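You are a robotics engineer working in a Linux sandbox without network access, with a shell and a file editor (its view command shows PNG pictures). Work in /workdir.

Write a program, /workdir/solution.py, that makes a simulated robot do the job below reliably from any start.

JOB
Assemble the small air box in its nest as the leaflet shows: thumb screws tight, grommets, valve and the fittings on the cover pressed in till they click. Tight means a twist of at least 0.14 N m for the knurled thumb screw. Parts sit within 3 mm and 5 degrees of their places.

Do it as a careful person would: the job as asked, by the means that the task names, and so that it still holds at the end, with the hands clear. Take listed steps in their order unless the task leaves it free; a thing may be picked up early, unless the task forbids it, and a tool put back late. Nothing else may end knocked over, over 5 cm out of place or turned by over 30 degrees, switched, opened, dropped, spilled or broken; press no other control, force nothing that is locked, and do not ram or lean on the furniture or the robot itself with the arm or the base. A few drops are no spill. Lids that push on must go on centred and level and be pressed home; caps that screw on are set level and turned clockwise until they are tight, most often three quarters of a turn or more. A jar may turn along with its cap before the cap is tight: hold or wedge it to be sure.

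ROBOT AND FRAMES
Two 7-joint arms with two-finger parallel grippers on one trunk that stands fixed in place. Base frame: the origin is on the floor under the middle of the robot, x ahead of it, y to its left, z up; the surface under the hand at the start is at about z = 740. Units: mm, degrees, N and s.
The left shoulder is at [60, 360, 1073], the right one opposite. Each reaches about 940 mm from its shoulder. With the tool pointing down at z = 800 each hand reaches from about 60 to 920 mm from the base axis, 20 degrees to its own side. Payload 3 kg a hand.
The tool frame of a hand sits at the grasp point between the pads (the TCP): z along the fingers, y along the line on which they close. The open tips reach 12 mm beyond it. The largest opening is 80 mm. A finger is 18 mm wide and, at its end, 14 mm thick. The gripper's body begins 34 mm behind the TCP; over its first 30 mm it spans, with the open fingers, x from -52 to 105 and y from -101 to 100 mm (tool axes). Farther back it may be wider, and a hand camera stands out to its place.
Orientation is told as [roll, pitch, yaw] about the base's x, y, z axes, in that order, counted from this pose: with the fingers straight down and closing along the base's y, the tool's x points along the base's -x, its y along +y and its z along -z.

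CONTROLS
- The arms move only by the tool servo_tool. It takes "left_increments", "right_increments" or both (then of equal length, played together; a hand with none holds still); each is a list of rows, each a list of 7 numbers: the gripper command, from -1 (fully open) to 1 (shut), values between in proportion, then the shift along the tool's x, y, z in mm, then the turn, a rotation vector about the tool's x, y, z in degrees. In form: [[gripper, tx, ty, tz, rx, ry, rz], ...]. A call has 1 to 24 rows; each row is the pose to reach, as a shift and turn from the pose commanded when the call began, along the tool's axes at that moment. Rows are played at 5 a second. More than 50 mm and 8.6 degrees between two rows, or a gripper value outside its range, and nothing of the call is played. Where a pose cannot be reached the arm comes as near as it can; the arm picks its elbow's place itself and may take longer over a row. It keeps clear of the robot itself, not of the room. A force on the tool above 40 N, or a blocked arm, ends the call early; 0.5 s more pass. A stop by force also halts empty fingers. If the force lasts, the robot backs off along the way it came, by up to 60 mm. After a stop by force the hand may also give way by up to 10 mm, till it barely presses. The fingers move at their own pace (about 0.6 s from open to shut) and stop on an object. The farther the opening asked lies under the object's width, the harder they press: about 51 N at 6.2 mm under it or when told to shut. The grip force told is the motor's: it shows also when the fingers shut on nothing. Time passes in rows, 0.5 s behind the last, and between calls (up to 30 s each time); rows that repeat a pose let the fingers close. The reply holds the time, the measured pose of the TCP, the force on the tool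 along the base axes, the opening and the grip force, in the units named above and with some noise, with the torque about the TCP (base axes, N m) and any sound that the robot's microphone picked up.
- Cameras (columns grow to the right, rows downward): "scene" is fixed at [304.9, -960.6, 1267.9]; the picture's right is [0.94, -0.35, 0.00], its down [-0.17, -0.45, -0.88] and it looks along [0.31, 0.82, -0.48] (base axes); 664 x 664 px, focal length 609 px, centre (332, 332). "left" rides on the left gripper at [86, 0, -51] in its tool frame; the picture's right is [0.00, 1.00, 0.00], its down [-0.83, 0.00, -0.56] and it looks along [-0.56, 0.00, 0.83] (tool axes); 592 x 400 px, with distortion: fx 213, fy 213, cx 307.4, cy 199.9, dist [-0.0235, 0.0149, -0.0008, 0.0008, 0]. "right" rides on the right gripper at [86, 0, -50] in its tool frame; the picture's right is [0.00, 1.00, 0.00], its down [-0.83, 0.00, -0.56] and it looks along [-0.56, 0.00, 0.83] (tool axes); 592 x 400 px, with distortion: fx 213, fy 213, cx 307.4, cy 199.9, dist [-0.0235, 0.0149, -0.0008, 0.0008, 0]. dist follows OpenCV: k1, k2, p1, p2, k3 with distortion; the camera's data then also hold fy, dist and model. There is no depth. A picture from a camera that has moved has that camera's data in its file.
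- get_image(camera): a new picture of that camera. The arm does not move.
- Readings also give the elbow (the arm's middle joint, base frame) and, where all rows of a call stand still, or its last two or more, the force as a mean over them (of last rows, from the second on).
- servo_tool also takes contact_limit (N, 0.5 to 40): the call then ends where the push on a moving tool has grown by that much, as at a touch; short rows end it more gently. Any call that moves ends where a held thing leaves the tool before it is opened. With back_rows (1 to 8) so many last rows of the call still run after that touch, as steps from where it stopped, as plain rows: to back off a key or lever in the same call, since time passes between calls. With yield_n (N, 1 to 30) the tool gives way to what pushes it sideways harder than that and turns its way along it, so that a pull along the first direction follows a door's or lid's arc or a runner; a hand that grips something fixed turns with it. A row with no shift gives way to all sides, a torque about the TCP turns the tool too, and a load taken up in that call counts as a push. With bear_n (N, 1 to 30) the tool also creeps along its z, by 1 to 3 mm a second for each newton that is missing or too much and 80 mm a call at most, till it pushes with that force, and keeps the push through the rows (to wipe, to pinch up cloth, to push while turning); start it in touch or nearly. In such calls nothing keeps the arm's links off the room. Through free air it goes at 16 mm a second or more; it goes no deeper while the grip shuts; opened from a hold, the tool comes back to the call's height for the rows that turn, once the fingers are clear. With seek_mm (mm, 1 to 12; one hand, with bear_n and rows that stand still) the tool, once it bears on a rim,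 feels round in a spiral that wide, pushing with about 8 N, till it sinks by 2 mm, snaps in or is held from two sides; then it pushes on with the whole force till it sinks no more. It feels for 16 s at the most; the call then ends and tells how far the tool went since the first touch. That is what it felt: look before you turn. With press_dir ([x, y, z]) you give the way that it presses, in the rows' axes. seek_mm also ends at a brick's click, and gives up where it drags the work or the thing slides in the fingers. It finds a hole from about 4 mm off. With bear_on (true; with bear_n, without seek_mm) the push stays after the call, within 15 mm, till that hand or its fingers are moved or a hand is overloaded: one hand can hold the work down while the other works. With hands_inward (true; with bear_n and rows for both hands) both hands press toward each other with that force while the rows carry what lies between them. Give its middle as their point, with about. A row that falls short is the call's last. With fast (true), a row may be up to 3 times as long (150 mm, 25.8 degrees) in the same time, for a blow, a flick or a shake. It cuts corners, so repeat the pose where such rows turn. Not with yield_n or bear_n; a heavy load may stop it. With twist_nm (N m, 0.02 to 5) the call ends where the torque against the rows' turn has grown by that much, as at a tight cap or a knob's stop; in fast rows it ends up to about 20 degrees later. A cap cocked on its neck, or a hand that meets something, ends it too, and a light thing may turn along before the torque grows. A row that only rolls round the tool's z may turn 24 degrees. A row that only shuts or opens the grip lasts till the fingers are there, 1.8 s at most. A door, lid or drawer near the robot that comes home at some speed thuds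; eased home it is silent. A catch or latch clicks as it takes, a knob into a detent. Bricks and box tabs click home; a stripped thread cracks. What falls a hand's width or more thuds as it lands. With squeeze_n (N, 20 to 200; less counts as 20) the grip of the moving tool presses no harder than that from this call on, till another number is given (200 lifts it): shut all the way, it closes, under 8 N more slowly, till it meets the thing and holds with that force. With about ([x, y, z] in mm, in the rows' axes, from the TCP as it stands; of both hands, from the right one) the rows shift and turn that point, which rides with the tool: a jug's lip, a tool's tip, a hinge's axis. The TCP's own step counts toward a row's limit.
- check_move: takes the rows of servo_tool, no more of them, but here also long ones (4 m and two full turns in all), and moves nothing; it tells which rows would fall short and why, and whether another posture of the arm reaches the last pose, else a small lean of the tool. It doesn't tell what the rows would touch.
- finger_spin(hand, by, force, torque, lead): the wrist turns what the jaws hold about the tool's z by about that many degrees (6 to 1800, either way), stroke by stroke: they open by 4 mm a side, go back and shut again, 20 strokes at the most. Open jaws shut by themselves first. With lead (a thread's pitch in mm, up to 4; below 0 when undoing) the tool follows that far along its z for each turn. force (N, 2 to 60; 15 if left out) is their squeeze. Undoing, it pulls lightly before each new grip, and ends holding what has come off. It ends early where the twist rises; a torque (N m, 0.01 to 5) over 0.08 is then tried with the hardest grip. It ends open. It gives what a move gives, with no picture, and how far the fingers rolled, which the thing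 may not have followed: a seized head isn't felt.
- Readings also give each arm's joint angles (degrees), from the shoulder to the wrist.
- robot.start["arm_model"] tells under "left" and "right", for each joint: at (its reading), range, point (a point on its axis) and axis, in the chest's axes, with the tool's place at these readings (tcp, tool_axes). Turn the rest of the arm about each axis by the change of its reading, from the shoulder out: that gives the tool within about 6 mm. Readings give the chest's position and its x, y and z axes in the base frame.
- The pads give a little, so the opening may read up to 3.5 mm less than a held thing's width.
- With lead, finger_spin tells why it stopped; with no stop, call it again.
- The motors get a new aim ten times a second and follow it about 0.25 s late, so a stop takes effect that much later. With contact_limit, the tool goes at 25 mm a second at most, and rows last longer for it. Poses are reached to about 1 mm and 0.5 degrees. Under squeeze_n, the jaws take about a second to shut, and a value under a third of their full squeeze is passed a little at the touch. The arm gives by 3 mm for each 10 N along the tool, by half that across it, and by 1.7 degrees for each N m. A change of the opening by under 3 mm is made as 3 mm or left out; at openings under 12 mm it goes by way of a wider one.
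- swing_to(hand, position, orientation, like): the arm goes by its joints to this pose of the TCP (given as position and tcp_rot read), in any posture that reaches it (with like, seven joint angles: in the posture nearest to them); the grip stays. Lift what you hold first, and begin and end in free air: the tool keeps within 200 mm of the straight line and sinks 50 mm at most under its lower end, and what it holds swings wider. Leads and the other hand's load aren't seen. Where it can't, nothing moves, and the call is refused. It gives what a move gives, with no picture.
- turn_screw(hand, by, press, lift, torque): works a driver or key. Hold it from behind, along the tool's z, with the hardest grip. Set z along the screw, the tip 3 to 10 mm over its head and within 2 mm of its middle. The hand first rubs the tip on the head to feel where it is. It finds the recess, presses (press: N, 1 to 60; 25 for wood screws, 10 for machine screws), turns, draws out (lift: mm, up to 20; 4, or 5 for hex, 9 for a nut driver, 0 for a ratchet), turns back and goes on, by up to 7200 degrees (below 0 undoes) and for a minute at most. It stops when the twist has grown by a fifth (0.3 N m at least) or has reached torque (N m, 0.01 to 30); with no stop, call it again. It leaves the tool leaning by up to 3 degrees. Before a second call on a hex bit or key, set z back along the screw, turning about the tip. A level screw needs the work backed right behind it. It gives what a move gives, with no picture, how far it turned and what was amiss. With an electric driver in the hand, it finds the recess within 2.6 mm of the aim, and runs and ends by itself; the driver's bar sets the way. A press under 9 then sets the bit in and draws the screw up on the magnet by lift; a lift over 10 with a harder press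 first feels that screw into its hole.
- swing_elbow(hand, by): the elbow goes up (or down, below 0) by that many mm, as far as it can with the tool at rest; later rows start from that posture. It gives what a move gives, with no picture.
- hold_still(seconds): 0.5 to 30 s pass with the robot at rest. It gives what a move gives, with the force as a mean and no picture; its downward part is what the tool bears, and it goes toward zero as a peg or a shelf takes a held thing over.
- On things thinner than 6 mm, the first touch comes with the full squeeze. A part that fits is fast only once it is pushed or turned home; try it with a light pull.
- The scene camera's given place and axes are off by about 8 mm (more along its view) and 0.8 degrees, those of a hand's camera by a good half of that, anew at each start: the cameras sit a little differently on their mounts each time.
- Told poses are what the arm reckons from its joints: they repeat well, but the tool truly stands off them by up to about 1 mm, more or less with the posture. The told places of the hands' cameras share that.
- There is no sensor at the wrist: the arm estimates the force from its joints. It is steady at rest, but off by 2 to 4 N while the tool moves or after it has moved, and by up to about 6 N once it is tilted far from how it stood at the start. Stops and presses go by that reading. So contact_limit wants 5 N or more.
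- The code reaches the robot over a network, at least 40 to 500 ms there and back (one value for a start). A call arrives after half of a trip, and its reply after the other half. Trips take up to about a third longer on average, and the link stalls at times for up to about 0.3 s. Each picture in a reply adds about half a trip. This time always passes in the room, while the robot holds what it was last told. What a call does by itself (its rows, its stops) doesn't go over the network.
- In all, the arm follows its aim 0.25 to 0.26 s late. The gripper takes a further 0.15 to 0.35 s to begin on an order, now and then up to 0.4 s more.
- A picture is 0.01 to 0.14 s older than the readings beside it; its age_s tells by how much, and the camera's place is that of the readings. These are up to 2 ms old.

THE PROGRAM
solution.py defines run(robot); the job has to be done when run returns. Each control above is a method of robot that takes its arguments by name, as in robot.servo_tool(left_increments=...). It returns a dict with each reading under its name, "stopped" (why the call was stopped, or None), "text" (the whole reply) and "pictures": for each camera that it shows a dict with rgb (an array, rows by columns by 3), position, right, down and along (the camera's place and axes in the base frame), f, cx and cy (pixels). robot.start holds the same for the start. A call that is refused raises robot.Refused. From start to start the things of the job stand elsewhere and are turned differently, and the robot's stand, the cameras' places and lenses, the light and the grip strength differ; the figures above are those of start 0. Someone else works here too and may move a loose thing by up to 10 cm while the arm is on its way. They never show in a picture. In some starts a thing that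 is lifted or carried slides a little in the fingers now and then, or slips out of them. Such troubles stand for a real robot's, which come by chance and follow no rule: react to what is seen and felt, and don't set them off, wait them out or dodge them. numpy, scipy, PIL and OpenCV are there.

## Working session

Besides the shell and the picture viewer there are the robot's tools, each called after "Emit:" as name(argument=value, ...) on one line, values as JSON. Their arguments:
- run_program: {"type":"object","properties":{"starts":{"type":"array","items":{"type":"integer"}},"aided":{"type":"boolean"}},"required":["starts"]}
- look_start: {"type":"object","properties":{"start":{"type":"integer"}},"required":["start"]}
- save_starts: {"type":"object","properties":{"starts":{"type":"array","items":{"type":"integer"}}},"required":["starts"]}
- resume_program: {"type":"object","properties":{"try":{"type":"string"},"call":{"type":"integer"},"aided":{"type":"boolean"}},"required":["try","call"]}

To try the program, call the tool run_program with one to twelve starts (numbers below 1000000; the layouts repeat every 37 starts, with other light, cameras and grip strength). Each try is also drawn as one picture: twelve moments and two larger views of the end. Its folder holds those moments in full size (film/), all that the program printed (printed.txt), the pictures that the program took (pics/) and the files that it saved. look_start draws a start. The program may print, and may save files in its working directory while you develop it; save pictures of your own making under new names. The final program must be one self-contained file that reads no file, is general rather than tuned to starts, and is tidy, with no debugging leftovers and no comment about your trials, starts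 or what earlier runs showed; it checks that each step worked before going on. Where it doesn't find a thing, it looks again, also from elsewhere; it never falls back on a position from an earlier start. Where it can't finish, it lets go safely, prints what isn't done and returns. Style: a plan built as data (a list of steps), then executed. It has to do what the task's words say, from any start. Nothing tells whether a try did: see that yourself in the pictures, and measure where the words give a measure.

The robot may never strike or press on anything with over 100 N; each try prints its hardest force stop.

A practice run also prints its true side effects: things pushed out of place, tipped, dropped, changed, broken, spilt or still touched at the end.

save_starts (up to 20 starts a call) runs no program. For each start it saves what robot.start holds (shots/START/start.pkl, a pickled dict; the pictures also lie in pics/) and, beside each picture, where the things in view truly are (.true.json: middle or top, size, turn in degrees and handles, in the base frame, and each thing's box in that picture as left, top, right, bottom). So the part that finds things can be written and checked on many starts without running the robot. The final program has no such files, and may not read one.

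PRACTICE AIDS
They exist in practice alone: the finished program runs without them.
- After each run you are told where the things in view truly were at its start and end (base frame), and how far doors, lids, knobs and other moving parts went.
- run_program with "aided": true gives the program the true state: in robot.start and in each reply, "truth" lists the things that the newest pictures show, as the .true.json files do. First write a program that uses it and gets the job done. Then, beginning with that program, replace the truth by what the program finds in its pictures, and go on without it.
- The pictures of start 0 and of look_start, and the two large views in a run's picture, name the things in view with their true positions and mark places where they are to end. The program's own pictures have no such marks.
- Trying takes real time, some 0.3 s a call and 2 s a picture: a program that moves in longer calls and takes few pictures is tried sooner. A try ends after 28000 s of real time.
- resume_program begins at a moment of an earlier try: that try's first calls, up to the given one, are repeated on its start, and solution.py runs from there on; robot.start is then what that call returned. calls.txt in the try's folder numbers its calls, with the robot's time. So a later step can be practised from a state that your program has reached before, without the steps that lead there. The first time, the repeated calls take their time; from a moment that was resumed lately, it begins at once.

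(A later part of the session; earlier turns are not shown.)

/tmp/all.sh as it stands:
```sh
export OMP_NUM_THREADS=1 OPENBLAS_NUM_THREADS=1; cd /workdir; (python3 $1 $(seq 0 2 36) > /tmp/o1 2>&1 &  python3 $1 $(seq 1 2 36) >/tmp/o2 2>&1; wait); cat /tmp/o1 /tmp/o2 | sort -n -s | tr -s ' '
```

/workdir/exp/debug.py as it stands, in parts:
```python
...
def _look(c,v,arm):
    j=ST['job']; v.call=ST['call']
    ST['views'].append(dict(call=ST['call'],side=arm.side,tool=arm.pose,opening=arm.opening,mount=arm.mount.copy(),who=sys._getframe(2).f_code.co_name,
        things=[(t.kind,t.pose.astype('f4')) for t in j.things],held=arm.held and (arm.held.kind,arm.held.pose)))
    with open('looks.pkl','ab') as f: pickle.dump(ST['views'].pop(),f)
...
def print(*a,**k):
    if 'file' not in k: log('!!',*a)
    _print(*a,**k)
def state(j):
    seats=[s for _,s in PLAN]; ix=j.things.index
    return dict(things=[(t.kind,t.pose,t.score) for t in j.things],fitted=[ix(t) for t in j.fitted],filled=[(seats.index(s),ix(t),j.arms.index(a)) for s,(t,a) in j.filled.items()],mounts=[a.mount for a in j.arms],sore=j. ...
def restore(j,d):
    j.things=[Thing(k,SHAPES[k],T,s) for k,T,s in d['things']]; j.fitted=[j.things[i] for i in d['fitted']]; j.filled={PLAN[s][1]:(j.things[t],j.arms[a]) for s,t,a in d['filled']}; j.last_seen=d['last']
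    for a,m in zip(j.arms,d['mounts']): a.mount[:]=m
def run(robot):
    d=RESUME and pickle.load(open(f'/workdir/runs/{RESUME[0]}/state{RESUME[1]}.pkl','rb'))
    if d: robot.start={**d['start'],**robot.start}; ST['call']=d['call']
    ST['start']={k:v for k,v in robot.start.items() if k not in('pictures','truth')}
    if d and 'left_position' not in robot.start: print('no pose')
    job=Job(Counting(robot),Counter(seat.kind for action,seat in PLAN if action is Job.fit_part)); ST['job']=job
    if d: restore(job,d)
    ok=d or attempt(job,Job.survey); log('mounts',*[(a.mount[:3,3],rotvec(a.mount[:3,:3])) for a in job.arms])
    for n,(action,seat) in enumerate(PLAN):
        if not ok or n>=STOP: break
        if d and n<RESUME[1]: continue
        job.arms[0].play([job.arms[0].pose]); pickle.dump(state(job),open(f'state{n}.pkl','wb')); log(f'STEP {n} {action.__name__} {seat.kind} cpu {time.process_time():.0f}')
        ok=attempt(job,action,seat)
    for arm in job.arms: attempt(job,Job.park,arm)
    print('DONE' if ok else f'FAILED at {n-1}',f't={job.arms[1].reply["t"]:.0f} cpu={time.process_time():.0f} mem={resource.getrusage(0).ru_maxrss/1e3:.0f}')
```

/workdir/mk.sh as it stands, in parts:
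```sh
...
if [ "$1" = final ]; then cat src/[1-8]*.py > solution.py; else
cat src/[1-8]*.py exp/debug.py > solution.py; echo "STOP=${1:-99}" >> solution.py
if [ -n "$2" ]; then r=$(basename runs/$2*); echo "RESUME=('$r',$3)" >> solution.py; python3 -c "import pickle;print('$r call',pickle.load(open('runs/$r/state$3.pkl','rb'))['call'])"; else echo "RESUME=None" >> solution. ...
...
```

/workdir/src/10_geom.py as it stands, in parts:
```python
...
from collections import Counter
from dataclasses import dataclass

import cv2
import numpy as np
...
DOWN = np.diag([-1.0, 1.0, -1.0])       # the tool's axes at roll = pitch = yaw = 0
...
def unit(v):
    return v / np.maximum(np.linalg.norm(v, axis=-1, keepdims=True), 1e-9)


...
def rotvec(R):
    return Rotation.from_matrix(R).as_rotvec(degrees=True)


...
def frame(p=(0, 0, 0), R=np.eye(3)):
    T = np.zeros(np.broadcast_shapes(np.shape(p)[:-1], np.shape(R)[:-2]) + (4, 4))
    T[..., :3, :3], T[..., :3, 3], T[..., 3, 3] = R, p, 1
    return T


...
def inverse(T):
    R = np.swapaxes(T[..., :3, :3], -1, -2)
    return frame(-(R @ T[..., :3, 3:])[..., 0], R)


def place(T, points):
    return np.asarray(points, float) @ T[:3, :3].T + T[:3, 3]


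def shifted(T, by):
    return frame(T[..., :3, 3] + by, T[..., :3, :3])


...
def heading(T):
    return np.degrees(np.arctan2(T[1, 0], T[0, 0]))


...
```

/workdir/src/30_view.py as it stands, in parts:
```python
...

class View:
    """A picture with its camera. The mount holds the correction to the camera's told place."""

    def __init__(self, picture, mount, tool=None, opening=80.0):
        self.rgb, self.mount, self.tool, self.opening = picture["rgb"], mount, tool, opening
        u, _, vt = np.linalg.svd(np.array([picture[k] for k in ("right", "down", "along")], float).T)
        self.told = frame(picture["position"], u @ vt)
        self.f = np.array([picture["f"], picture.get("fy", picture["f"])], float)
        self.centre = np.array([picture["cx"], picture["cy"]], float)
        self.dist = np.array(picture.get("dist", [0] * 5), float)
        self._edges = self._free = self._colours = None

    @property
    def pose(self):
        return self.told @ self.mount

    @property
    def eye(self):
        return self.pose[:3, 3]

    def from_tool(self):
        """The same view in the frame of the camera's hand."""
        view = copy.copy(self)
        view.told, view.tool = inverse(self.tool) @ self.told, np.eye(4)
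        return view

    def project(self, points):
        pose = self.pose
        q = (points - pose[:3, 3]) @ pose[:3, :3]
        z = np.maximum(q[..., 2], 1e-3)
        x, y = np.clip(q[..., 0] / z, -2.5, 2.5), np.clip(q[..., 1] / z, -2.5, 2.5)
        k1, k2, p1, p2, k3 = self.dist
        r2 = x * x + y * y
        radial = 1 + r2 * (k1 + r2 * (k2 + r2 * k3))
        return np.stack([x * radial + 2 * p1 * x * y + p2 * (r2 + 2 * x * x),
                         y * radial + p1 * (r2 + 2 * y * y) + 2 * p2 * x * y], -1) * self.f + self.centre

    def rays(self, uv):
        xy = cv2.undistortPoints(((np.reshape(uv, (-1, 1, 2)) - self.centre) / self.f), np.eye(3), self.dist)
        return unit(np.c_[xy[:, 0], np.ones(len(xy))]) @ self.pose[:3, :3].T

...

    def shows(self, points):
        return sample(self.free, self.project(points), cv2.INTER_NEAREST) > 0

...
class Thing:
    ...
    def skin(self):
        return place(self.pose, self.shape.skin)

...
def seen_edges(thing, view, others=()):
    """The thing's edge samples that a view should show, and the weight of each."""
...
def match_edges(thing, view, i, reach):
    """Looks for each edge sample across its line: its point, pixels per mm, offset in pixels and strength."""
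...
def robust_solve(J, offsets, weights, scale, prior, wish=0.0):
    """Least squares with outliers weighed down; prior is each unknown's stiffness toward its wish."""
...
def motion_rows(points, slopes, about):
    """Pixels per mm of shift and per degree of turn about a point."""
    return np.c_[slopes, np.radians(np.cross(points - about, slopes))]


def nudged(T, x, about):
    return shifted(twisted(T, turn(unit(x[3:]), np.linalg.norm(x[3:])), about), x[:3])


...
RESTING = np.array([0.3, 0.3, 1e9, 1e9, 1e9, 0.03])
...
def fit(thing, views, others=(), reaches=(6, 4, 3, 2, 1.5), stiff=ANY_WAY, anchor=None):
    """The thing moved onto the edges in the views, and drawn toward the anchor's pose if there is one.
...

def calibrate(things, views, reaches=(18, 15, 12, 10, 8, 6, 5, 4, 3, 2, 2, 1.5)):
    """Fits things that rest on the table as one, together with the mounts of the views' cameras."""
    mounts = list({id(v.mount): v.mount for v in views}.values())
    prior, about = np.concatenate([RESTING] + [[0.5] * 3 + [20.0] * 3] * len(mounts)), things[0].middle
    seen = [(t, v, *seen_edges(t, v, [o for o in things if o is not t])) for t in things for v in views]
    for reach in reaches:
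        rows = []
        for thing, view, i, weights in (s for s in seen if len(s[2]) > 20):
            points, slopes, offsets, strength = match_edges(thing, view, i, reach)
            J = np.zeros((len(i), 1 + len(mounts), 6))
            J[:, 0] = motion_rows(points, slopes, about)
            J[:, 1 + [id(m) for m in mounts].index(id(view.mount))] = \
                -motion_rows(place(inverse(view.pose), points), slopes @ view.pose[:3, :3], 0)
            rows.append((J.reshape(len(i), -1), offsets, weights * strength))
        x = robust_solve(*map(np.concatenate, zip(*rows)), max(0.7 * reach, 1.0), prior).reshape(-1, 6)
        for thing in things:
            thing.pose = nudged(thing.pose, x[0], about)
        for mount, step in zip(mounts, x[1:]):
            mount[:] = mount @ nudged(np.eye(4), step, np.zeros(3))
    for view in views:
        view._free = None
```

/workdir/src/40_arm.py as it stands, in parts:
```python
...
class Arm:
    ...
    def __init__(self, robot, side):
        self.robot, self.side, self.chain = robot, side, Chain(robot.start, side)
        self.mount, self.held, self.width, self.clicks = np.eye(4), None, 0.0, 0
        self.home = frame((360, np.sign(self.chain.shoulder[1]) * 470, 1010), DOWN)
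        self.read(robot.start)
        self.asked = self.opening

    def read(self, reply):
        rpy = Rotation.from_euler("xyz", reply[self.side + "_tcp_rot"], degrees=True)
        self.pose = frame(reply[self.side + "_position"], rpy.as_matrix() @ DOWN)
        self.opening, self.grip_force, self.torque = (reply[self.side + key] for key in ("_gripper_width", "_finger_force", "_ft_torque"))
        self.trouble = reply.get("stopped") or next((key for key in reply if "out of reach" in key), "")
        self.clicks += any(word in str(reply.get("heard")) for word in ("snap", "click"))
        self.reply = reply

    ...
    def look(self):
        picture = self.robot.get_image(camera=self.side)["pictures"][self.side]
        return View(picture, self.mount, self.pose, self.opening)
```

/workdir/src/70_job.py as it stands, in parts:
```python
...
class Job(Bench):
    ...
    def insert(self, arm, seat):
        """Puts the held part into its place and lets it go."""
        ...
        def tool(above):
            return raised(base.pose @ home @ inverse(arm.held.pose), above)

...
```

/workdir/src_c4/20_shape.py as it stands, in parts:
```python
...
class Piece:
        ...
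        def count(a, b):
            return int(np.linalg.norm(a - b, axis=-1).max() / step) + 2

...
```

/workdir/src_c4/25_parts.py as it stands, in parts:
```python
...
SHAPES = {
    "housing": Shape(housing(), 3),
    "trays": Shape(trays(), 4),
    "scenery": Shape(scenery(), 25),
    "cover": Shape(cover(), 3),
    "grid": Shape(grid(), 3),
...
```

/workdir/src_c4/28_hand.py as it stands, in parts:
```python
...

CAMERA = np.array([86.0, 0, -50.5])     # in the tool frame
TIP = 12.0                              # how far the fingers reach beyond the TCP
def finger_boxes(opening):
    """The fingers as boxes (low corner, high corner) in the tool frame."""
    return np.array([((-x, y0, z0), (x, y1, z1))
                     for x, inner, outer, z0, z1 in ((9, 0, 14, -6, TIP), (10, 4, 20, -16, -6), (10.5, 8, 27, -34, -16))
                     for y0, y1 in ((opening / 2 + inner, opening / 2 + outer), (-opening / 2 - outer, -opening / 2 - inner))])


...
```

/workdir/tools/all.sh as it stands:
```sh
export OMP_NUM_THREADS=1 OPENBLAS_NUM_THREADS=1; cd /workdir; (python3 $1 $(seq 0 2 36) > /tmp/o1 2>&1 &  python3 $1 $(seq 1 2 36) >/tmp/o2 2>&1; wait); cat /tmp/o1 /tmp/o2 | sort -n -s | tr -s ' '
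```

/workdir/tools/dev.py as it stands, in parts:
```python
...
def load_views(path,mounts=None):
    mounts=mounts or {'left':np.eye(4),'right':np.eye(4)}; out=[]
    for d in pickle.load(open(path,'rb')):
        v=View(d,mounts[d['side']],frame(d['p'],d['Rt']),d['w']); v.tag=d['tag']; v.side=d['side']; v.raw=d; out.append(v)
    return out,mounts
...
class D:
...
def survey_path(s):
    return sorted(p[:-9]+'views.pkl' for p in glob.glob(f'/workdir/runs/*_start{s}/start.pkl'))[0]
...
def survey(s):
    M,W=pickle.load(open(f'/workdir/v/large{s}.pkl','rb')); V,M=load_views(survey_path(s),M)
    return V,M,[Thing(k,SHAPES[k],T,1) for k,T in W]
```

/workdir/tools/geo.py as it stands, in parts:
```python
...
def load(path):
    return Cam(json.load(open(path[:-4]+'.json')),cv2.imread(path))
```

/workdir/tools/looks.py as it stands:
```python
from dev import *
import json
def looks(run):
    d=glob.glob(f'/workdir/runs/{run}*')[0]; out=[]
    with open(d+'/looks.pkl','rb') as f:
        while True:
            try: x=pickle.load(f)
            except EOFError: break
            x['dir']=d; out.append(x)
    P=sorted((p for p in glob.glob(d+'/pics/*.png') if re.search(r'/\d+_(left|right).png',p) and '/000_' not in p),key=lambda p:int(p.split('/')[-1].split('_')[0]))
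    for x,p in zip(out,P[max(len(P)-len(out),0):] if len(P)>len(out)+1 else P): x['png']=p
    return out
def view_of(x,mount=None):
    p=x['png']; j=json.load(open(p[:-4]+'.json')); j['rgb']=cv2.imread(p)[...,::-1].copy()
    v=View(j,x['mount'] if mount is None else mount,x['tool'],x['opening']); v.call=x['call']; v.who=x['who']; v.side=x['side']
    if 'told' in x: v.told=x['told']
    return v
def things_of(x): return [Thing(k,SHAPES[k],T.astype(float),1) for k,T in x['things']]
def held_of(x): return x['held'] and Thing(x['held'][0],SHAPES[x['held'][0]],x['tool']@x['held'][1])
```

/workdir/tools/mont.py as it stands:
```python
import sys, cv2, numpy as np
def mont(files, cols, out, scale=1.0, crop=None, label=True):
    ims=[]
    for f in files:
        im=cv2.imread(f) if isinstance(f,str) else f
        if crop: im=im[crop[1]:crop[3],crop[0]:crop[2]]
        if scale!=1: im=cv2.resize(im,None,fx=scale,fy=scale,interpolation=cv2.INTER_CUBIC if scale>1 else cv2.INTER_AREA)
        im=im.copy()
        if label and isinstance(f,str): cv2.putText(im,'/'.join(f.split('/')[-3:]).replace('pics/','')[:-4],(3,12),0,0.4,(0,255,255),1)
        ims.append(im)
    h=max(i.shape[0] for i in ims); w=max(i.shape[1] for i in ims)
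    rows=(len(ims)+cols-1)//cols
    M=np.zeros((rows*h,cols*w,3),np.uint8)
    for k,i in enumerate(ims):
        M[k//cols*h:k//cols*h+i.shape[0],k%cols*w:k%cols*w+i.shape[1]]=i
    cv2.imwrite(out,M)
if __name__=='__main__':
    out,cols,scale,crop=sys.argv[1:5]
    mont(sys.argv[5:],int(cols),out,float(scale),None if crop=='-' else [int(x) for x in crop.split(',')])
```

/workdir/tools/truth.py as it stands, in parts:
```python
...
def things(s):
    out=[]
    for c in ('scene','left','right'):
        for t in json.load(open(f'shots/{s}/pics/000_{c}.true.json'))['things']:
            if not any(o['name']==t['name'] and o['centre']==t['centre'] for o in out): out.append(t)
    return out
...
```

View /workdir/v/b.png

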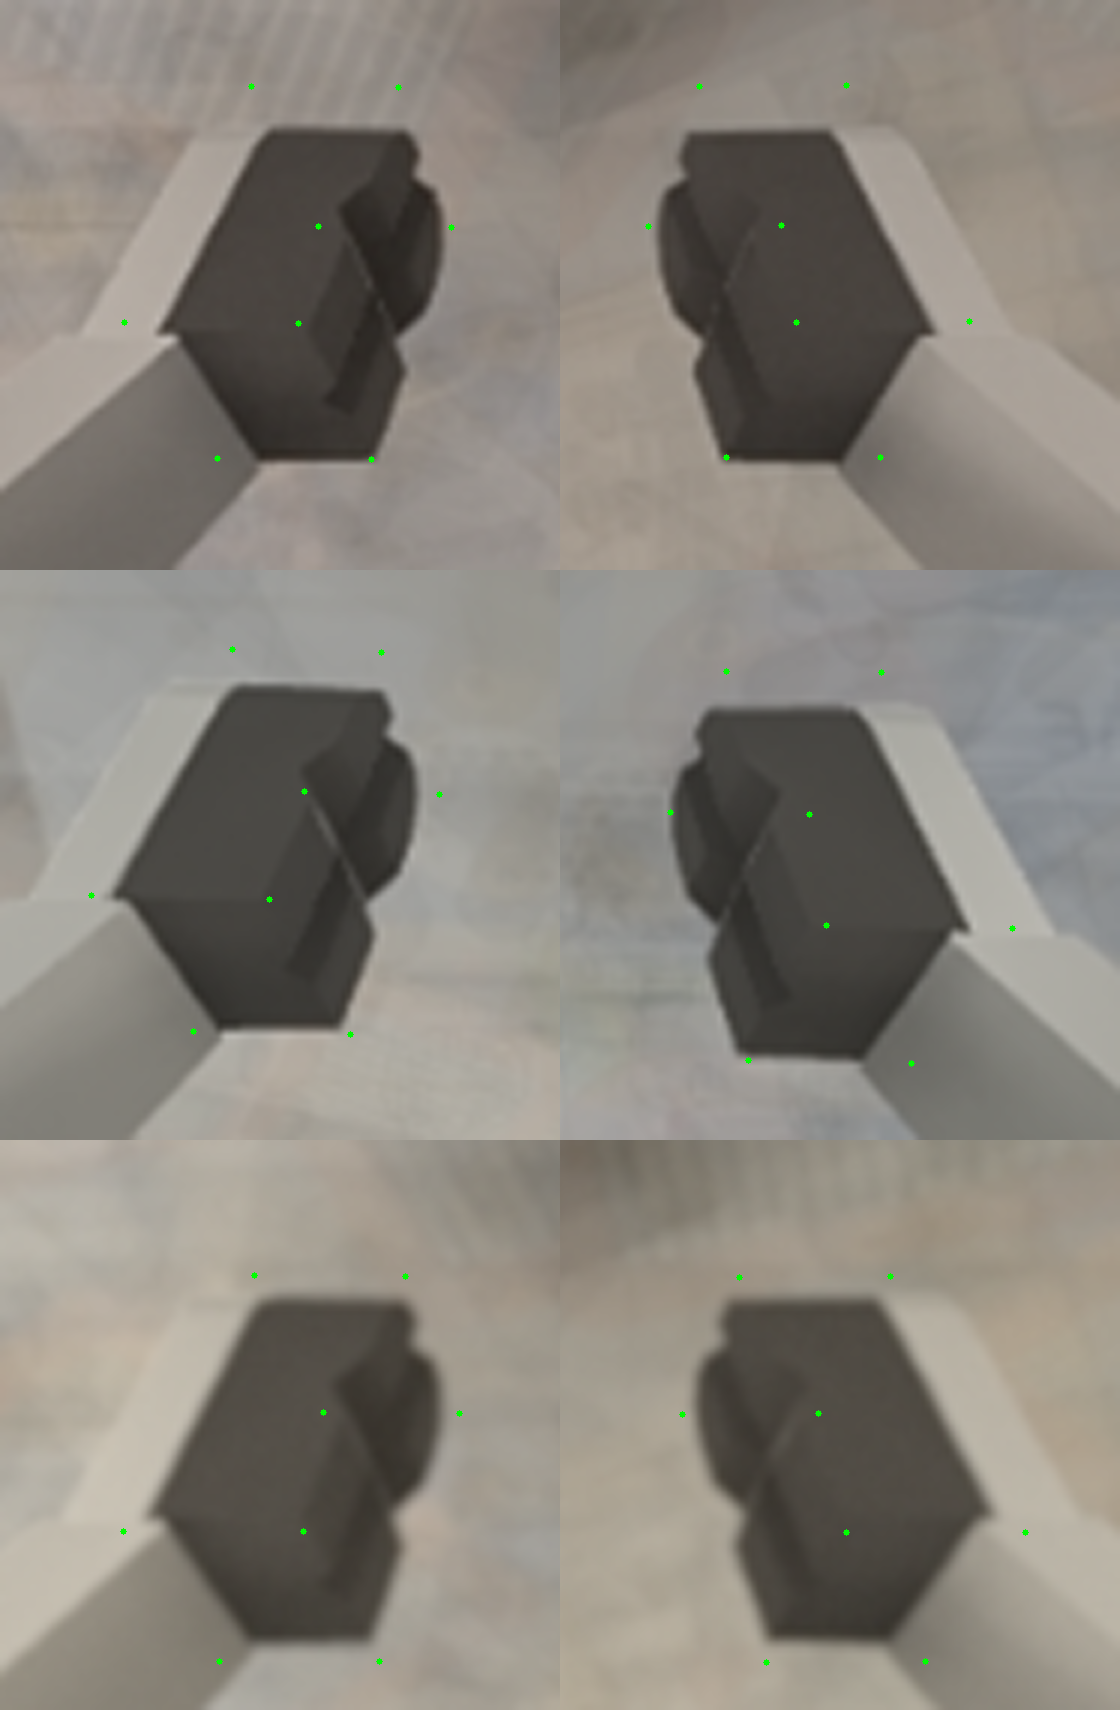

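```bash
cd /workdir && export OMP_NUM_THREADS=1 OPENBLAS_NUM_THREADS=1; python3 - <<'E'
def sub(f,a,b,n=1):
    s=open(f).read(); assert s.count(a)>=1,(f,a); open(f,'w').write(s.replace(a,b) if n==0 else s.replace(a,b,n))
f='src/30_view.py'; s=open(f).read()
i=s.index('class View:'); j=s.index('    def project(')
s=s[:i]+'''class Rig:
    """The corrections to an arm's told places: of its camera on the tool, and of the tool in the room."""

    def __init__(self):
        self.mount, self.offset = np.eye(4), np.zeros(3)


class View:
    """A picture from a hand's camera, with the told pose of the tool."""

    def __init__(self, picture, rig, tool, opening):
        self.rgb, self.rig, self.tool, self.opening = picture["rgb"], rig, tool, opening
        u, _, vt = np.linalg.svd(np.array([picture[k] for k in ("right", "down", "along")], float).T)
        self.camera = inverse(tool) @ frame(picture["position"], u @ vt)
        self.f = np.array([picture["f"], picture.get("fy", picture["f"])], float)
        self.centre = np.array([picture["cx"], picture["cy"]], float)
        self.dist = np.array(picture.get("dist", [0] * 5), float)
        self._edges = self._free = self._colours = None

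    @property
    def pose(self):
        pose = self.tool @ self.camera @ self.rig.mount
        pose[:3, 3] += self.rig.offset
        return pose

    @property
    def eye(self):
        return self.pose[:3, 3]

    def from_tool(self):
        """The same view in the frame of the camera's hand."""
        view = copy.copy(self)
        view.tool = frame(-self.rig.offset)
        return view

'''+s[j:]
i=s.index('    def rays('); j=s.index('    def shows(')
s=s[:i]+'''    @property
    def free(self):
        """Where the picture is not covered by the camera's own hand."""
        if self._free is None:
            covered = np.ones(self.rgb.shape[:2], "u1")
            covered[1:352, 1:-1] = 0
            for box in finger_boxes(self.opening):
                corners = self.from_tool().project(np.array(list(itertools.product(*box.T))))
                cv2.fillConvexPoly(covered, cv2.convexHull(np.round(corners).astype("i4")), 1)
            self._free = 1 - cv2.dilate(covered, np.ones((5, 5), "u1"))
        return self._free

'''+s[j:]
i=s.index('def calibrate(')
s=s[:i]+'''def pad_edges():
    """Edges of the dark pads on the open fingers, in the tool frame."""
    lines = np.array([((9, 41.5, 10.5), (9, 47.5, 10.5)), ((9, 49.3, -4), (9, 49.3, 8)),
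                      ((-9, 41.5, -6), (-9, 46.5, -6)), ((6, 48.2, -6), (-7, 48.2, -6))])
    a, b = np.concatenate([lines, lines * (1, -1, 1)]).transpose(1, 0, 2)
    points = a + (b - a) * np.linspace(0, 1, 5)[:, None, None]
    return Thing("pads", SimpleNamespace(points=points.reshape(-1, 3), tangents=np.tile(unit(b - a), (5, 1))), np.eye(4))


def calibrate(things, views, reaches=(18, 15, 12, 10, 8, 6, 5, 5, 4, 3, 2, 2, 1.5)):
    """Fits things that rest on the table as one, together with the rigs of the views, which also show the pads."""
    rigs, about, pads = list(dict.fromkeys(v.rig for v in views)), things[0].middle, pad_edges()
    prior = np.concatenate([RESTING] + [[0.5] * 3 + [20.0] * 3 + [100.0] * 3] * len(rigs))
    seen = [(t, v, *seen_edges(t, v, [o for o in things if o is not t])) for t in things for v in views]
    seen, on_pads = [s for s in seen if len(s[2]) > 20], []
    for rig in rigs:
        view = next(v for v in views if v.rig is rig).from_tool()
        view.rgb, view._edges = sum(v.rgb / np.float32(sum(w.rig is rig for w in views)) for v in views if v.rig is rig), None
        on_pads.append((pads, view, np.arange(len(pads.shape.points)), PADW))
    for reach in reaches:
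        rows = []
        for thing, view, i, weights in seen + on_pads * (reach < 6):
            if thing is pads:
                view.tool = frame(-view.rig.offset)
            points, slopes, offsets, strength = match_edges(thing, view, i, reach)
            J, k = np.zeros((len(i), len(prior))), 6 + 9 * rigs.index(view.rig)
            J[:, k:k + 6] = -motion_rows(place(inverse(view.pose), points), slopes @ view.pose[:3, :3], 0)
            if thing is not pads:
                J[:, :6], J[:, k + 6:k + 9] = motion_rows(points, slopes, about), -slopes
            rows.append((J, offsets, weights * strength))
        wish = np.concatenate([np.zeros(6)] + [np.r_[np.zeros(6), -rig.offset] for rig in rigs])
        x = robust_solve(*map(np.concatenate, zip(*rows)), max(0.7 * reach, 1.0), prior, wish)
        for thing in things:
            thing.pose = nudged(thing.pose, x[:6], about)
        for rig, step in zip(rigs, x[6:].reshape(-1, 9)):
            rig.mount, rig.offset = rig.mount @ nudged(np.eye(4), step[:6], np.zeros(3)), rig.offset + step[6:]
    for view in views:
        view._free = None
PADW=100
'''
open(f,'w').write(s)
sub('src/10_geom.py',"from dataclasses import dataclass\n","from dataclasses import dataclass\nfrom types import SimpleNamespace\n")
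f='src/40_arm.py'
sub(f,"self.mount, self.held, self.width, self.clicks = np.eye(4), None, 0.0, 0","self.rig, self.held, self.width, self.clicks = Rig(), None, 0.0, 0")
sub(f,"    def read(self, reply):","""    @property
    def pose(self):
        return shifted(self.told, self.rig.offset)

    def read(self, reply):""")
sub(f,"self.pose = frame(reply[","self.told = frame(reply[")
sub(f,"View(picture, self.mount, self.pose, self.opening)","View(picture, self.rig, self.told, self.opening)")
f='tools/dev.py'
sub(f,"mounts=mounts or {'left':np.eye(4),'right':np.eye(4)}","mounts=mounts or {'left':Rig(),'right':Rig()}")
sub(f,"V,M=load_views(survey_path(s),M)","V,M=load_views(survey_path(s),{k:rig_of(m) for k,m in M.items()})")
open(f,'a').write('''
def rig_of(m):
    r=Rig()
    if isinstance(m,tuple): r.mount,r.offset=m
    else: r.mount=m
    return r
''')
f='exp/debug.py'
sub(f,"tool=arm.pose,opening=arm.opening,mount=arm.mount.copy()","tool=arm.told,opening=arm.opening,mount=(arm.rig.mount,arm.rig.offset)")
sub(f,"mounts=[a.mount for a in j.arms]","mounts=[(a.rig.mount,a.rig.offset) for a in j.arms]")
sub(f,"a.mount[:]=m","a.rig.mount,a.rig.offset=m")
sub(f,"(a.mount[:3,3],rotvec(a.mount[:3,:3]))","(a.rig.mount[:3,3],rotvec(a.rig.mount[:3,:3]),a.rig.offset)")
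f='tools/looks.py'
sub(f,"x['mount'] if mount is None else mount","rig_of(x['mount']) if mount is None else mount")
sub(f,"return x['held'] and Thing(x['held'][0],SHAPES[x['held'][0]],x['tool']@x['held'][1])","return x['held'] and Thing(x['held'][0],SHAPES[x['held'][0]],shifted(x['tool'],rig_of(x['mount']).offset)@x['held'][1])")
E
cat > /tmp/pad.py <<'E'
import sys; sys.path.insert(0,'/workdir/tools')
from dev import *
import dev
pads=pad_edges(); np.set_printoptions(precision=2)
for s in map(int,sys.argv[1:]):
    V,M,W=survey(s); near=[v for v in V if np.linalg.norm(W[1].skin[::9]-v.eye,axis=1).min()<270 or np.linalg.norm(W[0].middle-v.eye)<270]
    out=[]
    for w in (0,100):
        dev.PADW=w; calibrate(W[:2],near,(5,4,3,2,2,1.5))
        for side in M:
            v=[v for v in V if v.side==side]; m=v[0].from_tool(); m.rgb=np.mean([x.rgb for x in v],0); m._edges=None
            p,sl,off,st=match_edges(pads,m,np.arange(40),5 if w==0 else 2); o=np.median(off.reshape(5,8),0); sl=sl.reshape(5,8,3).mean(0)
            mm=o/sl[np.arange(8),[2,1,2,1]*2]*[1,1,1,1,1,-1,1,-1]
            out.append((w,side,mm,M[side].offset,M[side].mount[:3,3],rotvec(M[side].mount[:3,:3]),fit(W[0],[v for v in near if v.side==side],W[:2],(1.5,),RESTING).score))
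    pickle.dump(out,open(f'/tmp/pad{s}.pkl','wb'))
E
time tools/all.sh /tmp/pad.py; cat > /tmp/padr.py <<'E'
import pickle,numpy as np; np.set_printoptions(precision=2,suppress=True,linewidth=150)
R=[x for s in range(37) for x in pickle.load(open(f'/tmp/pad{s}.pkl','rb'))]
for w in (0,100):
    for k,n in((2,'edges'),(3,'offset'),(4,'mount t'),(5,'mount r'),(6,'score')):
        a=np.array([x[k] for x in R if x[0]==w]); print(w,n,np.median(a,0),a.std(0))
E
python3 /tmp/padr.py
```

```text
0 edges [-1.06 -0.38  0.8  -0.32 -1.11 -0.46  0.78 -0.49] [0.97 0.94 0.75 0.99 0.95 0.98 0.73 0.88]
0 offset [0.   0.   0.19] [0.31 0.36 0.24]
0 mount t [-0.72  0.52 -1.16] [2.71 2.86 5.98]
0 mount r [-0.1  -0.01  0.  ] [0.31 0.31 0.26]
0 score 0.664073201761253 0.0338137387512385
100 edges [ 0.94 -0.26  0.07  0.05 -1.36 -0.28 -0.02  0.01] [0.92 0.67 0.51 0.56 0.83 0.66 0.49 0.54]
100 offset [ 0.   -0.   -0.38] [0.31 0.35 0.54]
100 mount t [-0.69  0.77 -1.67] [2.79 3.   5.94]
100 mount r [-0.09 -0.01  0.01] [0.32 0.33 0.26]
100 score 0.6499770437756587 0.03639710375252952
real	0m38.653s
user	1m12.813s
sys	0m1.128s
```

```bash
cd /workdir && export OMP_NUM_THREADS=1 OPENBLAS_NUM_THREADS=1; python3 - <<'E'
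f='src/30_view.py'; s=open(f).read()
s=s.replace('''((9, 41.5, 10.5), (9, 47.5, 10.5)), ((9, 49.3, -4), (9, 49.3, 8)),
                      ((-9, 41.5, -6), (-9, 46.5, -6)), ((6, 48.2, -6), (-7, 48.2, -6))''','''((9, 41.5, 9.4), (9, 47, 9.4)), ((9, 48.9, -4), (9, 48.9, 7)),
                      ((-9, 41.5, -5.2), (-9, 46.5, -5.2)), ((6, 47.6, -5.6), (-7, 47.6, -5.6))''')
open(f,'w').write(s)
E
tools/all.sh /tmp/pad.py; python3 /tmp/padr.py
```

```text
0 edges [ 0.04  0.02  0.04  0.62 -0.01 -0.05  0.01  0.43] [0.95 0.91 0.74 0.94 0.94 0.98 0.73 0.93]
0 offset [0.   0.   0.19] [0.31 0.36 0.24]
0 mount t [-0.72  0.52 -1.16] [2.71 2.86 5.98]
0 mount r [-0.1  -0.01  0.  ] [0.31 0.31 0.26]
0 score 0.664073201761253 0.0338137387512385
100 edges [-0.11 -0.15  0.05  0.14 -0.1  -0.09  0.02  0.07] [0.49 0.55 0.41 0.47 0.48 0.62 0.4  0.59]
100 offset [-0.   -0.    0.31] [0.32 0.35 0.59]
100 mount t [-0.95  0.48 -1.05] [2.82 3.03 5.93]
100 mount r [-0.05 -0.01 -0.  ] [0.33 0.33 0.26]
100 score 0.6434376810135527 0.03858047998906383
```

```bash
cd /workdir && export OMP_NUM_THREADS=1 OPENBLAS_NUM_THREADS=1; sed -i 's/for w in (0,100)/for w in (0,300,1500)/; s/(5,4,3,2,2,1.5))/(5,5,5,4,3,2,2,1.5))/' /tmp/pad.py /tmp/padr.py; sed -i 's/(6, 47.6, -5.6), (-7, 47.6, -5.6)/(6, 48, -5.6), (-7, 48, -5.6)/' src/30_view.py; tools/all.sh /tmp/pad.py; python3 /tmp/padr.py; python3 - <<'E'
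import pickle,numpy as np; np.set_printoptions(precision=1,suppress=True,linewidth=150)
for s in range(37):
    for x in pickle.load(open(f'/tmp/pad{s}.pkl','rb')):
        if x[0]==1500 and (abs(x[2]).max()>0.7 or x[6]<0.55): print(s,*x[1:])
E
```

```text
0 edges [ 0.04  0.02  0.04  0.28 -0.01 -0.05  0.    0.03] [0.95 0.91 0.74 0.97 0.94 0.98 0.73 0.97]
0 offset [0.   0.   0.19] [0.31 0.36 0.24]
0 mount t [-0.72  0.52 -1.16] [2.71 2.86 5.98]
0 mount r [-0.1  -0.01  0.  ] [0.31 0.31 0.26]
0 score 0.6640872409268103 0.03380108828644946
300 edges [-0.12 -0.01 -0.02  0.03 -0.14 -0.09 -0.01  0.  ] [0.5  0.39 0.42 0.44 0.49 0.39 0.39 0.48]
300 offset [-0.   -0.    0.36] [0.32 0.33 0.4 ]
300 mount t [-0.72  0.99 -0.9 ] [2.95 3.2  5.9 ]
300 mount r [0.01 0.01 0.  ] [0.39 0.34 0.26]
300 score 0.6047445219359481 0.053618223914199396
1500 edges [-0.06 -0.   -0.    0.01 -0.14 -0.11 -0.02 -0.03] [0.46 0.39 0.4  0.42 0.48 0.39 0.4  0.48]
1500 offset [-0.   -0.    0.35] [0.33 0.34 0.41]
1500 mount t [-0.75  0.98 -0.87] [2.94 3.21 5.9 ]
1500 mount r [-0.02  0.01  0.01] [0.39 0.34 0.26]
1500 score 0.5843311358632625 0.05978654294750435
0 left [ 0.   0.2  0.3  0.  -0.  -0.7  0.3 -0.9] [-0.2 -0.6  0.7] [-3.   2.1 -1.8] [0.7 0.1 0.1] 0.4792900529919312
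0 right [-0.6 -0.1 -0.1 -0.  -0.6 -0.2 -0.  -0.1] [0.2 0.6 0.2] [ 0.4  5.  -7.8] [ 0.1 -0.4  0. ] 0.5458748881830249
4 left [ 0.4  0.1  0.4 -0.3  0.3 -0.3  0.4 -0.7] [-0.2 -0.5  0.7] [-5.1 -3.7  3. ] [-0.1  0.1 -0.2] 0.5405029674210731
4 right [-0.1  0.9 -0.4  1.4 -0.4 -0.  -0.6  0.5] [ 0.2  0.5 -0.4] [-0.3 -5.4  1. ] [-0.2 -0.8  0.1] 0.5889699743676331
5 left [ 0.1  0.   0.1  0.1  0.  -0.1  0.  -0.1] [-0.1 -0.1  0.4] [-2.9 -2.9  1.4] [ 0.8 -0.1 -0. ] 0.48940943693960715
6 left [-0.1 -0.  -0.   0.  -0.1  0.6 -0.   0.6] [-0.5  0.   0.1] [-3.1  1.9  0.3] [-0.1 -0.2  0. ] 0.46801260351933677
6 right [-1.  -0.1 -0.6  0.7 -1.1 -0.7 -0.7  0. ] [ 0.5 -0.   0.8] [-4.2  0.9 -3.5] [0.3 0.3 0.1] 0.553234758852523
7 left [ 0.   0.1  0.2 -0.  -0.   0.2  0.1  0.2] [-0.1 -0.   0.8] [-2.2 -3.8 -0.6] [-0.8 -0.3  0.4] 0.495149583063475
7 right [ 0.4  0.5  0.4  0.1  0.2 -0.3  0.3 -0.7] [0.1 0.  0.6] [-0.  -1.6 -2.7] [-0.  -0.1  0. ] 0.6464786125860333
8 left [-0.8 -0.8 -0.3 -0.4 -0.6  0.4 -0.1  0.5] [-0.6  0.6  0.1] [-0.2  1.  -9. ] [-0.1  0.2 -0.5] 0.4827079029235867
8 right [-0.5  0.5 -0.2  0.8 -0.5 -1.1 -0.3 -0.7] [ 0.6 -0.6  0.3] [-0.5 -1.5 -4.7] [ 0.1  0.2 -0.6] 0.6052509673498124
9 left [-0.   0.4  0.2  0.4  0.  -0.2  0.  -0. ] [0.5 0.3 0.1] [ 0.1 -2.6  3.9] [-0.   0.1  0.1] 0.5063320084181496
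9 right [-0.   0.1  0.4 -0.1  0.  -0.5  0.4 -0.9] [-0.5 -0.3  0.4] [-1.1  9.5  5.8] [ 0.1  0.3 -0.3] 0.5702300964465916
11 right [-0.9 -0.2 -0.6  0.6 -1.  -0.6 -0.7  0.3] [-0.1  0.2 -0.4] [1.5 2.6 4.7] [ 0.4  0.3 -0. ] 0.6487304575946591
12 right [-0.4  0.7  0.   0.8 -0.4 -1.  -0.1 -0.8] [-0.  -0.3  0.3] [1.  1.5 0.9] [ 0.1 -0.3  0.3] 0.565519583013769
13 left [-0.9 -0.4 -0.5  0.5 -0.8 -0.2 -0.5  0.4] [-0.2  0.3  0.4] [-3.4  1.1  6.7] [-0.4 -0.3  0.5] 0.48101689008898046
13 right [-0.4  0.7 -0.3  1.  -0.5 -0.3 -0.4  0.1] [ 0.2 -0.3 -0.4] [ 1.5 -0.3 -4.6] [ 0.  -0.1  0. ] 0.5648916396069894
14 right [-0.1  0.4  0.2  0.5 -0.1 -0.8  0.1 -0.9] [ 0.2 -0.1  0.4] [-6.6  0.9  4.1] [ 0.2 -0.5  0.1] 0.6368068694848845
15 left [ 0.1 -0.1  0.3 -0.4  0.1  0.3  0.2  0. ] [0.3 0.3 0.8] [ 0.3  1.1 -9.1] [ 0.3 -0.1 -0.2] 0.5377194763942917
15 right [ 1.2 -1.4 -0.9 -0.5 -1.7 -0.2 -0.9  0.8] [-0.3 -0.3  0.8] [-1.2  5.3 -2.2] [ 0.7 -0.3 -0.1] 0.52437229169518
16 left [-0.4 -0.3 -0.2 -0.1 -0.3  0.6 -0.1  0.5] [ 0.2  0.6 -0. ] [-8.6  5.9 -2.7] [-0.1  0.3 -0.1] 0.5317826757341676
17 left [-0.7 -0.5 -0.6  0.2 -0.8  0.4 -0.7  0.9] [-0.2  0.1  0. ] [-5.3 -2.2 -9. ] [-0.3  0.8 -0.3] 0.5730180781183819
19 left [ 0.4  0.3  0.7 -0.2  0.5  0.4  0.5 -0.3] [ 0.5 -0.3  0.5] [ 0.5  2.  -6.4] [ 0.1 -0.1 -0.4] 0.636644447957843
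20 left [ 0.8  0.6  1.  -0.2  1.   0.  -1.2 -1.3] [0.8 0.1 0.7] [3.6 4.  4.1] [0.8 0.  0.1] 0.4818024729934039
20 right [ 0.4  0.5 -0.9 -0.1 -1.5 -1.4 -1.  -0.2] [-0.8 -0.1 -0.1] [-1.6  4.2 -0.5] [ 0.4 -0.5  0.2] 0.5459337408947416
21 left [ 0.  -0.2  0.2 -0.4  0.2  0.2  0.3 -0. ] [0.1 0.2 0.2] [ 4.1 -3.9 -1.1] [-0.3 -0.2  0.3] 0.47464307680395534
22 right [ 0.7  0.2  0.5 -0.3  0.6 -0.1  0.6 -0.7] [0.4 0.  1.4] [-3.1 -5.6  8.6] [-0.1  0.1  0.2] 0.6006573649523377
23 left [-0.6 -0.6 -0.2 -0.2 -0.6  0.4 -0.3  0.7] [ 0.4  0.5 -0.4] [-1.  -4.1 -9.3] [ 0.2 -0.8 -0.1] 0.5486236536184247
23 right [-1.1 -0.3 -0.8  0.7  0.3 -0.4 -1.   0.6] [-0.4 -0.5 -0.1] [-3.4  2.8 -2.1] [ 0.3  0.1 -0.5] 0.5734637422553684
24 left [-0.5 -0.4 -0.2  0.1 -0.5 -0.1 -0.4  0.3] [ 0.4 -0.   0.1] [-0.7 -1.   1.1] [ 0.3 -0.3  0.1] 0.5441239369607327
25 left [-0.5  0.  -0.7  0.7 -0.6  0.2 -0.6  0.6] [-0.4 -0.4  0.6] [-6.8 -4.3 -2.2] [ 0.1  0.4 -0.3] 0.6081910153843229
25 right [-0.6  0.  -0.6  0.6 -0.8 -0.2 -0.7  0.4] [0.4 0.4 0.1] [ -0.8  -4.  -12.6] [ 0.3  0.3 -0.3] 0.6486321803117743
27 left [-0.1  0.2 -0.   0.4 -0.   0.5  0.1  0.5] [ 0.3 -0.  -0.9] [-1.3  2.9  8.2] [-0.2 -0.2  0.3] 0.5439150905506471
27 right [-0.5  0.8 -0.6 -0.3 -0.7 -0.4 -0.7  0.4] [-0.3  0.   0.1] [0.7 2.4 6.7] [-0.1  0.  -0.2] 0.6305380201553086
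28 left [-0.4  0.2  0.1  0.2 -0.4  0.1 -0.   0.1] [-0.4 -0.3  0.7] [ 2.4  2.8 -1.7] [ 0.  -0.3  0. ] 0.5468479460456953
28 right [-1.2 -0.9 -0.6 -0.2 -1.3 -0.5 -0.6  0.3] [0.4 0.3 0.3] [ 0.4  6.7 -3.2] [-0.   0.3 -0.5] 0.6715476769915479
31 left [ 0.4  0.1  0.4 -0.3  0.6 -0.3  0.4 -0.8] [-0.1 -0.1  0.9] [ 1.8 -2.3  7.8] [-0.5  0.2  0.1] 0.4652459264916003
32 right [ 1.   0.1  0.8 -0.9  0.6 -0.   0.5 -0.7] [-0.3 -0.5  1.1] [-5.8 -4.1 -0.2] [-0.5 -0.1 -0. ] 0.6836632142527971
33 left [ 0.1  0.   0.7 -0.5  0.1 -0.2  0.5 -0.6] [0.3 0.2 0.9] [ 4.4  4.7 -2.1] [-0.  -0.7  0. ] 0.5474099077771271
34 left [ 0.4 -0.1  0.4 -0.6  0.3  0.4  0.2 -0. ] [0.1 0.4 0.1] [5.1 0.9 1.8] [ 0.2  0.  -0.4] 0.5384461706930413
34 right [-0.  -0.1  0.3 -0.3 -0.1 -0.4  0.1 -0.5] [-0.1 -0.4 -0. ] [3.1 3.6 8.3] [-0.4 -0.1  0.1] 0.5127809821289001
35 left [ 0.3  0.2  0.4 -0.3  0.3  0.3  0.4 -0.3] [0.1 0.2 0.4] [-2.6  2.1 -4.7] [-0.3  0.7 -0.4] 0.47473301347127644
35 right [-0.   0.4  0.2  0.1 -0.1 -0.1  0.2 -0.4] [-0.1 -0.2  0.3] [-3.6  2.  -9.5] [ 0.1 -0.  -0.4] 0.5373832245533343
36 right [-0.5  0.6 -0.3  0.9 -0.5 -0.5 -0.2 -0.4] [ 0.  -0.7  0.8] [-1.1  1.1 -9. ] [0.4 0.3 0.1] 0.5958913570632416
```

```bash
cd /workdir && export OMP_NUM_THREADS=1 OPENBLAS_NUM_THREADS=1; cat > /tmp/t.py <<'E'
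import sys; sys.path.insert(0,'/workdir/tools')
from dev import *
for s in range(6):
    V,M,W=survey(s); st=pickle.load(open(f'shots/{s}/start.pkl','rb'))
    for side in M:
        C=np.array([v.camera for v in V if v.side==side]); T=frame(st[side+'_position'],Rotation.from_euler('xyz',st[side+'_tcp_rot'],degrees=True).as_matrix()@DOWN)
        c=View(st['pictures'][side],Rig(),T,80).camera; D=c@inverse(C)
        print(s,side,c[:3,3],D[:,:3,3].mean(0),D[:,:3,3].std(0),rotvec(D[:,:3,:3]).mean(0),rotvec(D[:,:3,:3]).std(0))
E
python3 /tmp/t.py
```

```text
0 left [ 87.01   1.5  -50.35] [ 0.13  0.63 -0.49] [0.6  0.75 0.37] [-0.03  0.01  0.04] [0.05 0.05 0.04]
0 right [ 86.6   0.8 -49.7] [0.3  0.33 0.08] [0.34 0.45 0.3 ] [-0.03  0.    0.03] [0.05 0.05 0.03]
1 left [ 85.09  -0.45 -50.15] [-0.15 -0.14  0.06] [0.68 0.44 0.28] [-0.02 -0.04  0.01] [0.04 0.05 0.02]
1 right [ 85.7  -0.2 -49.9] [ 0.03 -0.07 -0.06] [0.35 0.27 0.18] [-0.01  0.    0.04] [0.04 0.05 0.04]
2 left [ 85.1   -0.58 -50.  ] [-0.15 -0.11  0.31] [0.68 0.6  0.27] [ 0.03  0.04 -0.01] [0.03 0.06 0.05]
2 right [ 85.6  -0.5 -49.9] [ 0.   -0.26 -0.  ] [0.35 0.31 0.26] [-0.    0.02  0.  ] [0.03 0.07 0.04]
3 left [ 85.09   0.15 -49.85] [-0.21  0.07  0.37] [0.71 0.53 0.31] [-0.   -0.03  0.02] [0.04 0.06 0.03]
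3 right [ 85.6  -0.2 -49.8] [-0.02 -0.19  0.18] [0.36 0.31 0.34] [ 0.01  0.03 -0.02] [0.06 0.05 0.04]
4 left [ 84.8    0.65 -50.2 ] [-0.23  0.14  0.03] [0.84 0.59 0.29] [-0.03  0.02  0.02] [0.06 0.09 0.05]
4 right [ 85.4    0.35 -49.6 ] [-0.12  0.13  0.23] [0.51 0.42 0.35] [-0.03  0.02 -0.04] [0.05 0.07 0.04]
5 left [ 86.9  -1.4 -50.1] [ 0.15 -0.47 -0.09] [0.59 0.69 0.2 ] [-0.   -0.03 -0.03] [0.04 0.05 0.04]
5 right [ 86.4  -0.5 -49.8] [ 0.26  0.   -0.13] [0.32 0.36 0.34] [ 0.    0.02 -0.01] [0.03 0.06 0.04]
```

```bash
cd /workdir && export OMP_NUM_THREADS=1 OPENBLAS_NUM_THREADS=1; cat > /tmp/t.py <<'E'
import sys; sys.path.insert(0,'/workdir/tools')
from looks import *
for run in ('024_start1','024_start2'):
  L=looks(run)
  for side in('left','right'):
    P=[];T=[]
    for x in L:
        if x['side']==side: P.append(json.load(open(x['png'][:-4]+'.json'))['position']); T.append(x['tool'])
    P,T=np.array(P),np.array(T); d=P-T[:,:3,3]
    A=np.concatenate([T[:,:3,:3],np.tile(np.eye(3),(len(T),1,1))],2).reshape(-1,6); x=np.linalg.lstsq(A,d.ravel())[0]; r=(d.ravel()-A@x).reshape(-1,3); print(run,side,len(T),x,r.std(0))
    e=d-T[:,:3,:3]@x[:3]
    if run[-1]=='2' and side=='left':
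        for t,q in list(zip(T,e))[::3]: print('  ',t[:3,3].round(),'%.0f'%heading(t@frame(R=DOWN)),q)
E
python3 /tmp/t.py
```

```text
024_start1 left 58 [ 86.19   0.02 -50.42   1.13  -0.44  -0.32] [0.18 0.19 0.2 ]
024_start1 right 48 [ 86.22   0.04 -50.47   0.55  -0.21  -0.65] [0.16 0.18 0.28]
024_start2 left 56 [ 86.17  -0.01 -50.48   1.14  -0.64  -0.37] [0.23 0.22 0.24]
   [380. 310. 904.] -0 [ 1.09 -0.57 -0.31]
   [756. 390. 909.] 90 [ 0.63 -0.67 -0.61]
   [475. 363. 946.] -30 [ 0.79 -0.72 -0.48]
   [508. 433. 897.] -150 [ 1.26 -0.4  -0.13]
   [662. 464. 898.] -90 [ 1.31 -0.82 -0.6 ]
   [715. 168. 901.] 150 [ 1.48 -0.87  0.5 ]
   [314. 549. 898.] -60 [ 0.94 -0.73 -0.13]
   [ 536. -173.  824.] -60 [ 0.71 -0.95 -0.23]
   [810. 347. 823.] 90 [ 1.18 -0.57 -0.43]
   [778. 313. 822.] 180 [ 1.37 -0.64 -0.53]
   [810. 313. 792.] 165 [ 1.11 -0.66 -0.48]
   [ 417. -134.  826.] -90 [ 1.53 -0.79 -0.65]
   [ 418. -101.  801.] -105 [ 1.51 -0.48 -0.13]
   [526. 168. 816.] -90 [ 0.74 -0.87 -0.48]
   [707. 255. 824.] 150 [ 1.35 -0.77 -0.09]
   [528. -69. 816.] -90 [ 1.25 -0.47 -0.52]
   [666. 248. 832.] 30 [ 1.15 -0.8  -0.25]
   [593. -68. 817.] -90 [ 1.42 -0.25 -0.65]
   [585. -63. 865.] 150 [ 1.08 -0.7  -0.36]
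024_start2 right 62 [ 86.27   0.03 -50.34   0.54  -0.34  -0.59] [0.26 0.23 0.23]
```

```bash
cd /workdir && export OMP_NUM_THREADS=1 OPENBLAS_NUM_THREADS=1; python3 - <<'E'
f='src/30_view.py'; s=open(f).read()
s=s.replace('''self.camera = inverse(tool) @ frame(picture["position"], u @ vt)''','''self.camera = frame(CAMERA, tool[:3, :3].T @ u @ vt)''')
open(f,'w').write(s)
E
sed -i 's/CAMERA = np.array(\[86.0, 0, -50.5\])/CAMERA = np.array([86.2, 0, -50.4])/' src/28_hand.py
sed -i 's/for w in (0,300,1500)/for w in (0,100,400)/' /tmp/pad.py /tmp/padr.py;  tools/all.sh /tmp/pad.py; python3 /tmp/padr.py
```

```text
0 edges [-0.05  0.44 -0.05  0.48 -0.07  0.07 -0.05  0.06] [0.34 0.22 0.31 0.4  0.32 0.22 0.31 0.41]
0 offset [0.   0.   0.01] [0.2  0.22 0.25]
0 mount t [-0.74  0.4  -0.73] [2.72 2.76 5.78]
0 mount r [-0.09 -0.02  0.01] [0.31 0.31 0.26]
0 score 0.6539849549211558 0.03446398624971201
100 edges [-0.05  0.11  0.05  0.09 -0.03  0.06  0.07 -0.04] [0.18 0.1  0.12 0.14 0.17 0.1  0.15 0.16]
100 offset [0.   0.   0.28] [0.2  0.23 0.31]
100 mount t [-0.91  0.62 -0.65] [2.68 2.76 5.73]
100 mount r [-0.02  0.02  0.02] [0.31 0.31 0.26]
100 score 0.648495162129648 0.03390451948784652
400 edges [-0.06  0.05  0.04  0.02 -0.08  0.04  0.05 -0.03] [0.17 0.09 0.12 0.14 0.17 0.1  0.14 0.15]
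400 offset [0.   0.   0.31] [0.2  0.23 0.32]
400 mount t [-0.94  0.67 -0.62] [2.67 2.75 5.72]
400 mount r [0.01 0.02 0.01] [0.31 0.31 0.26]
400 score 0.6443868678999075 0.03336184850957785
```

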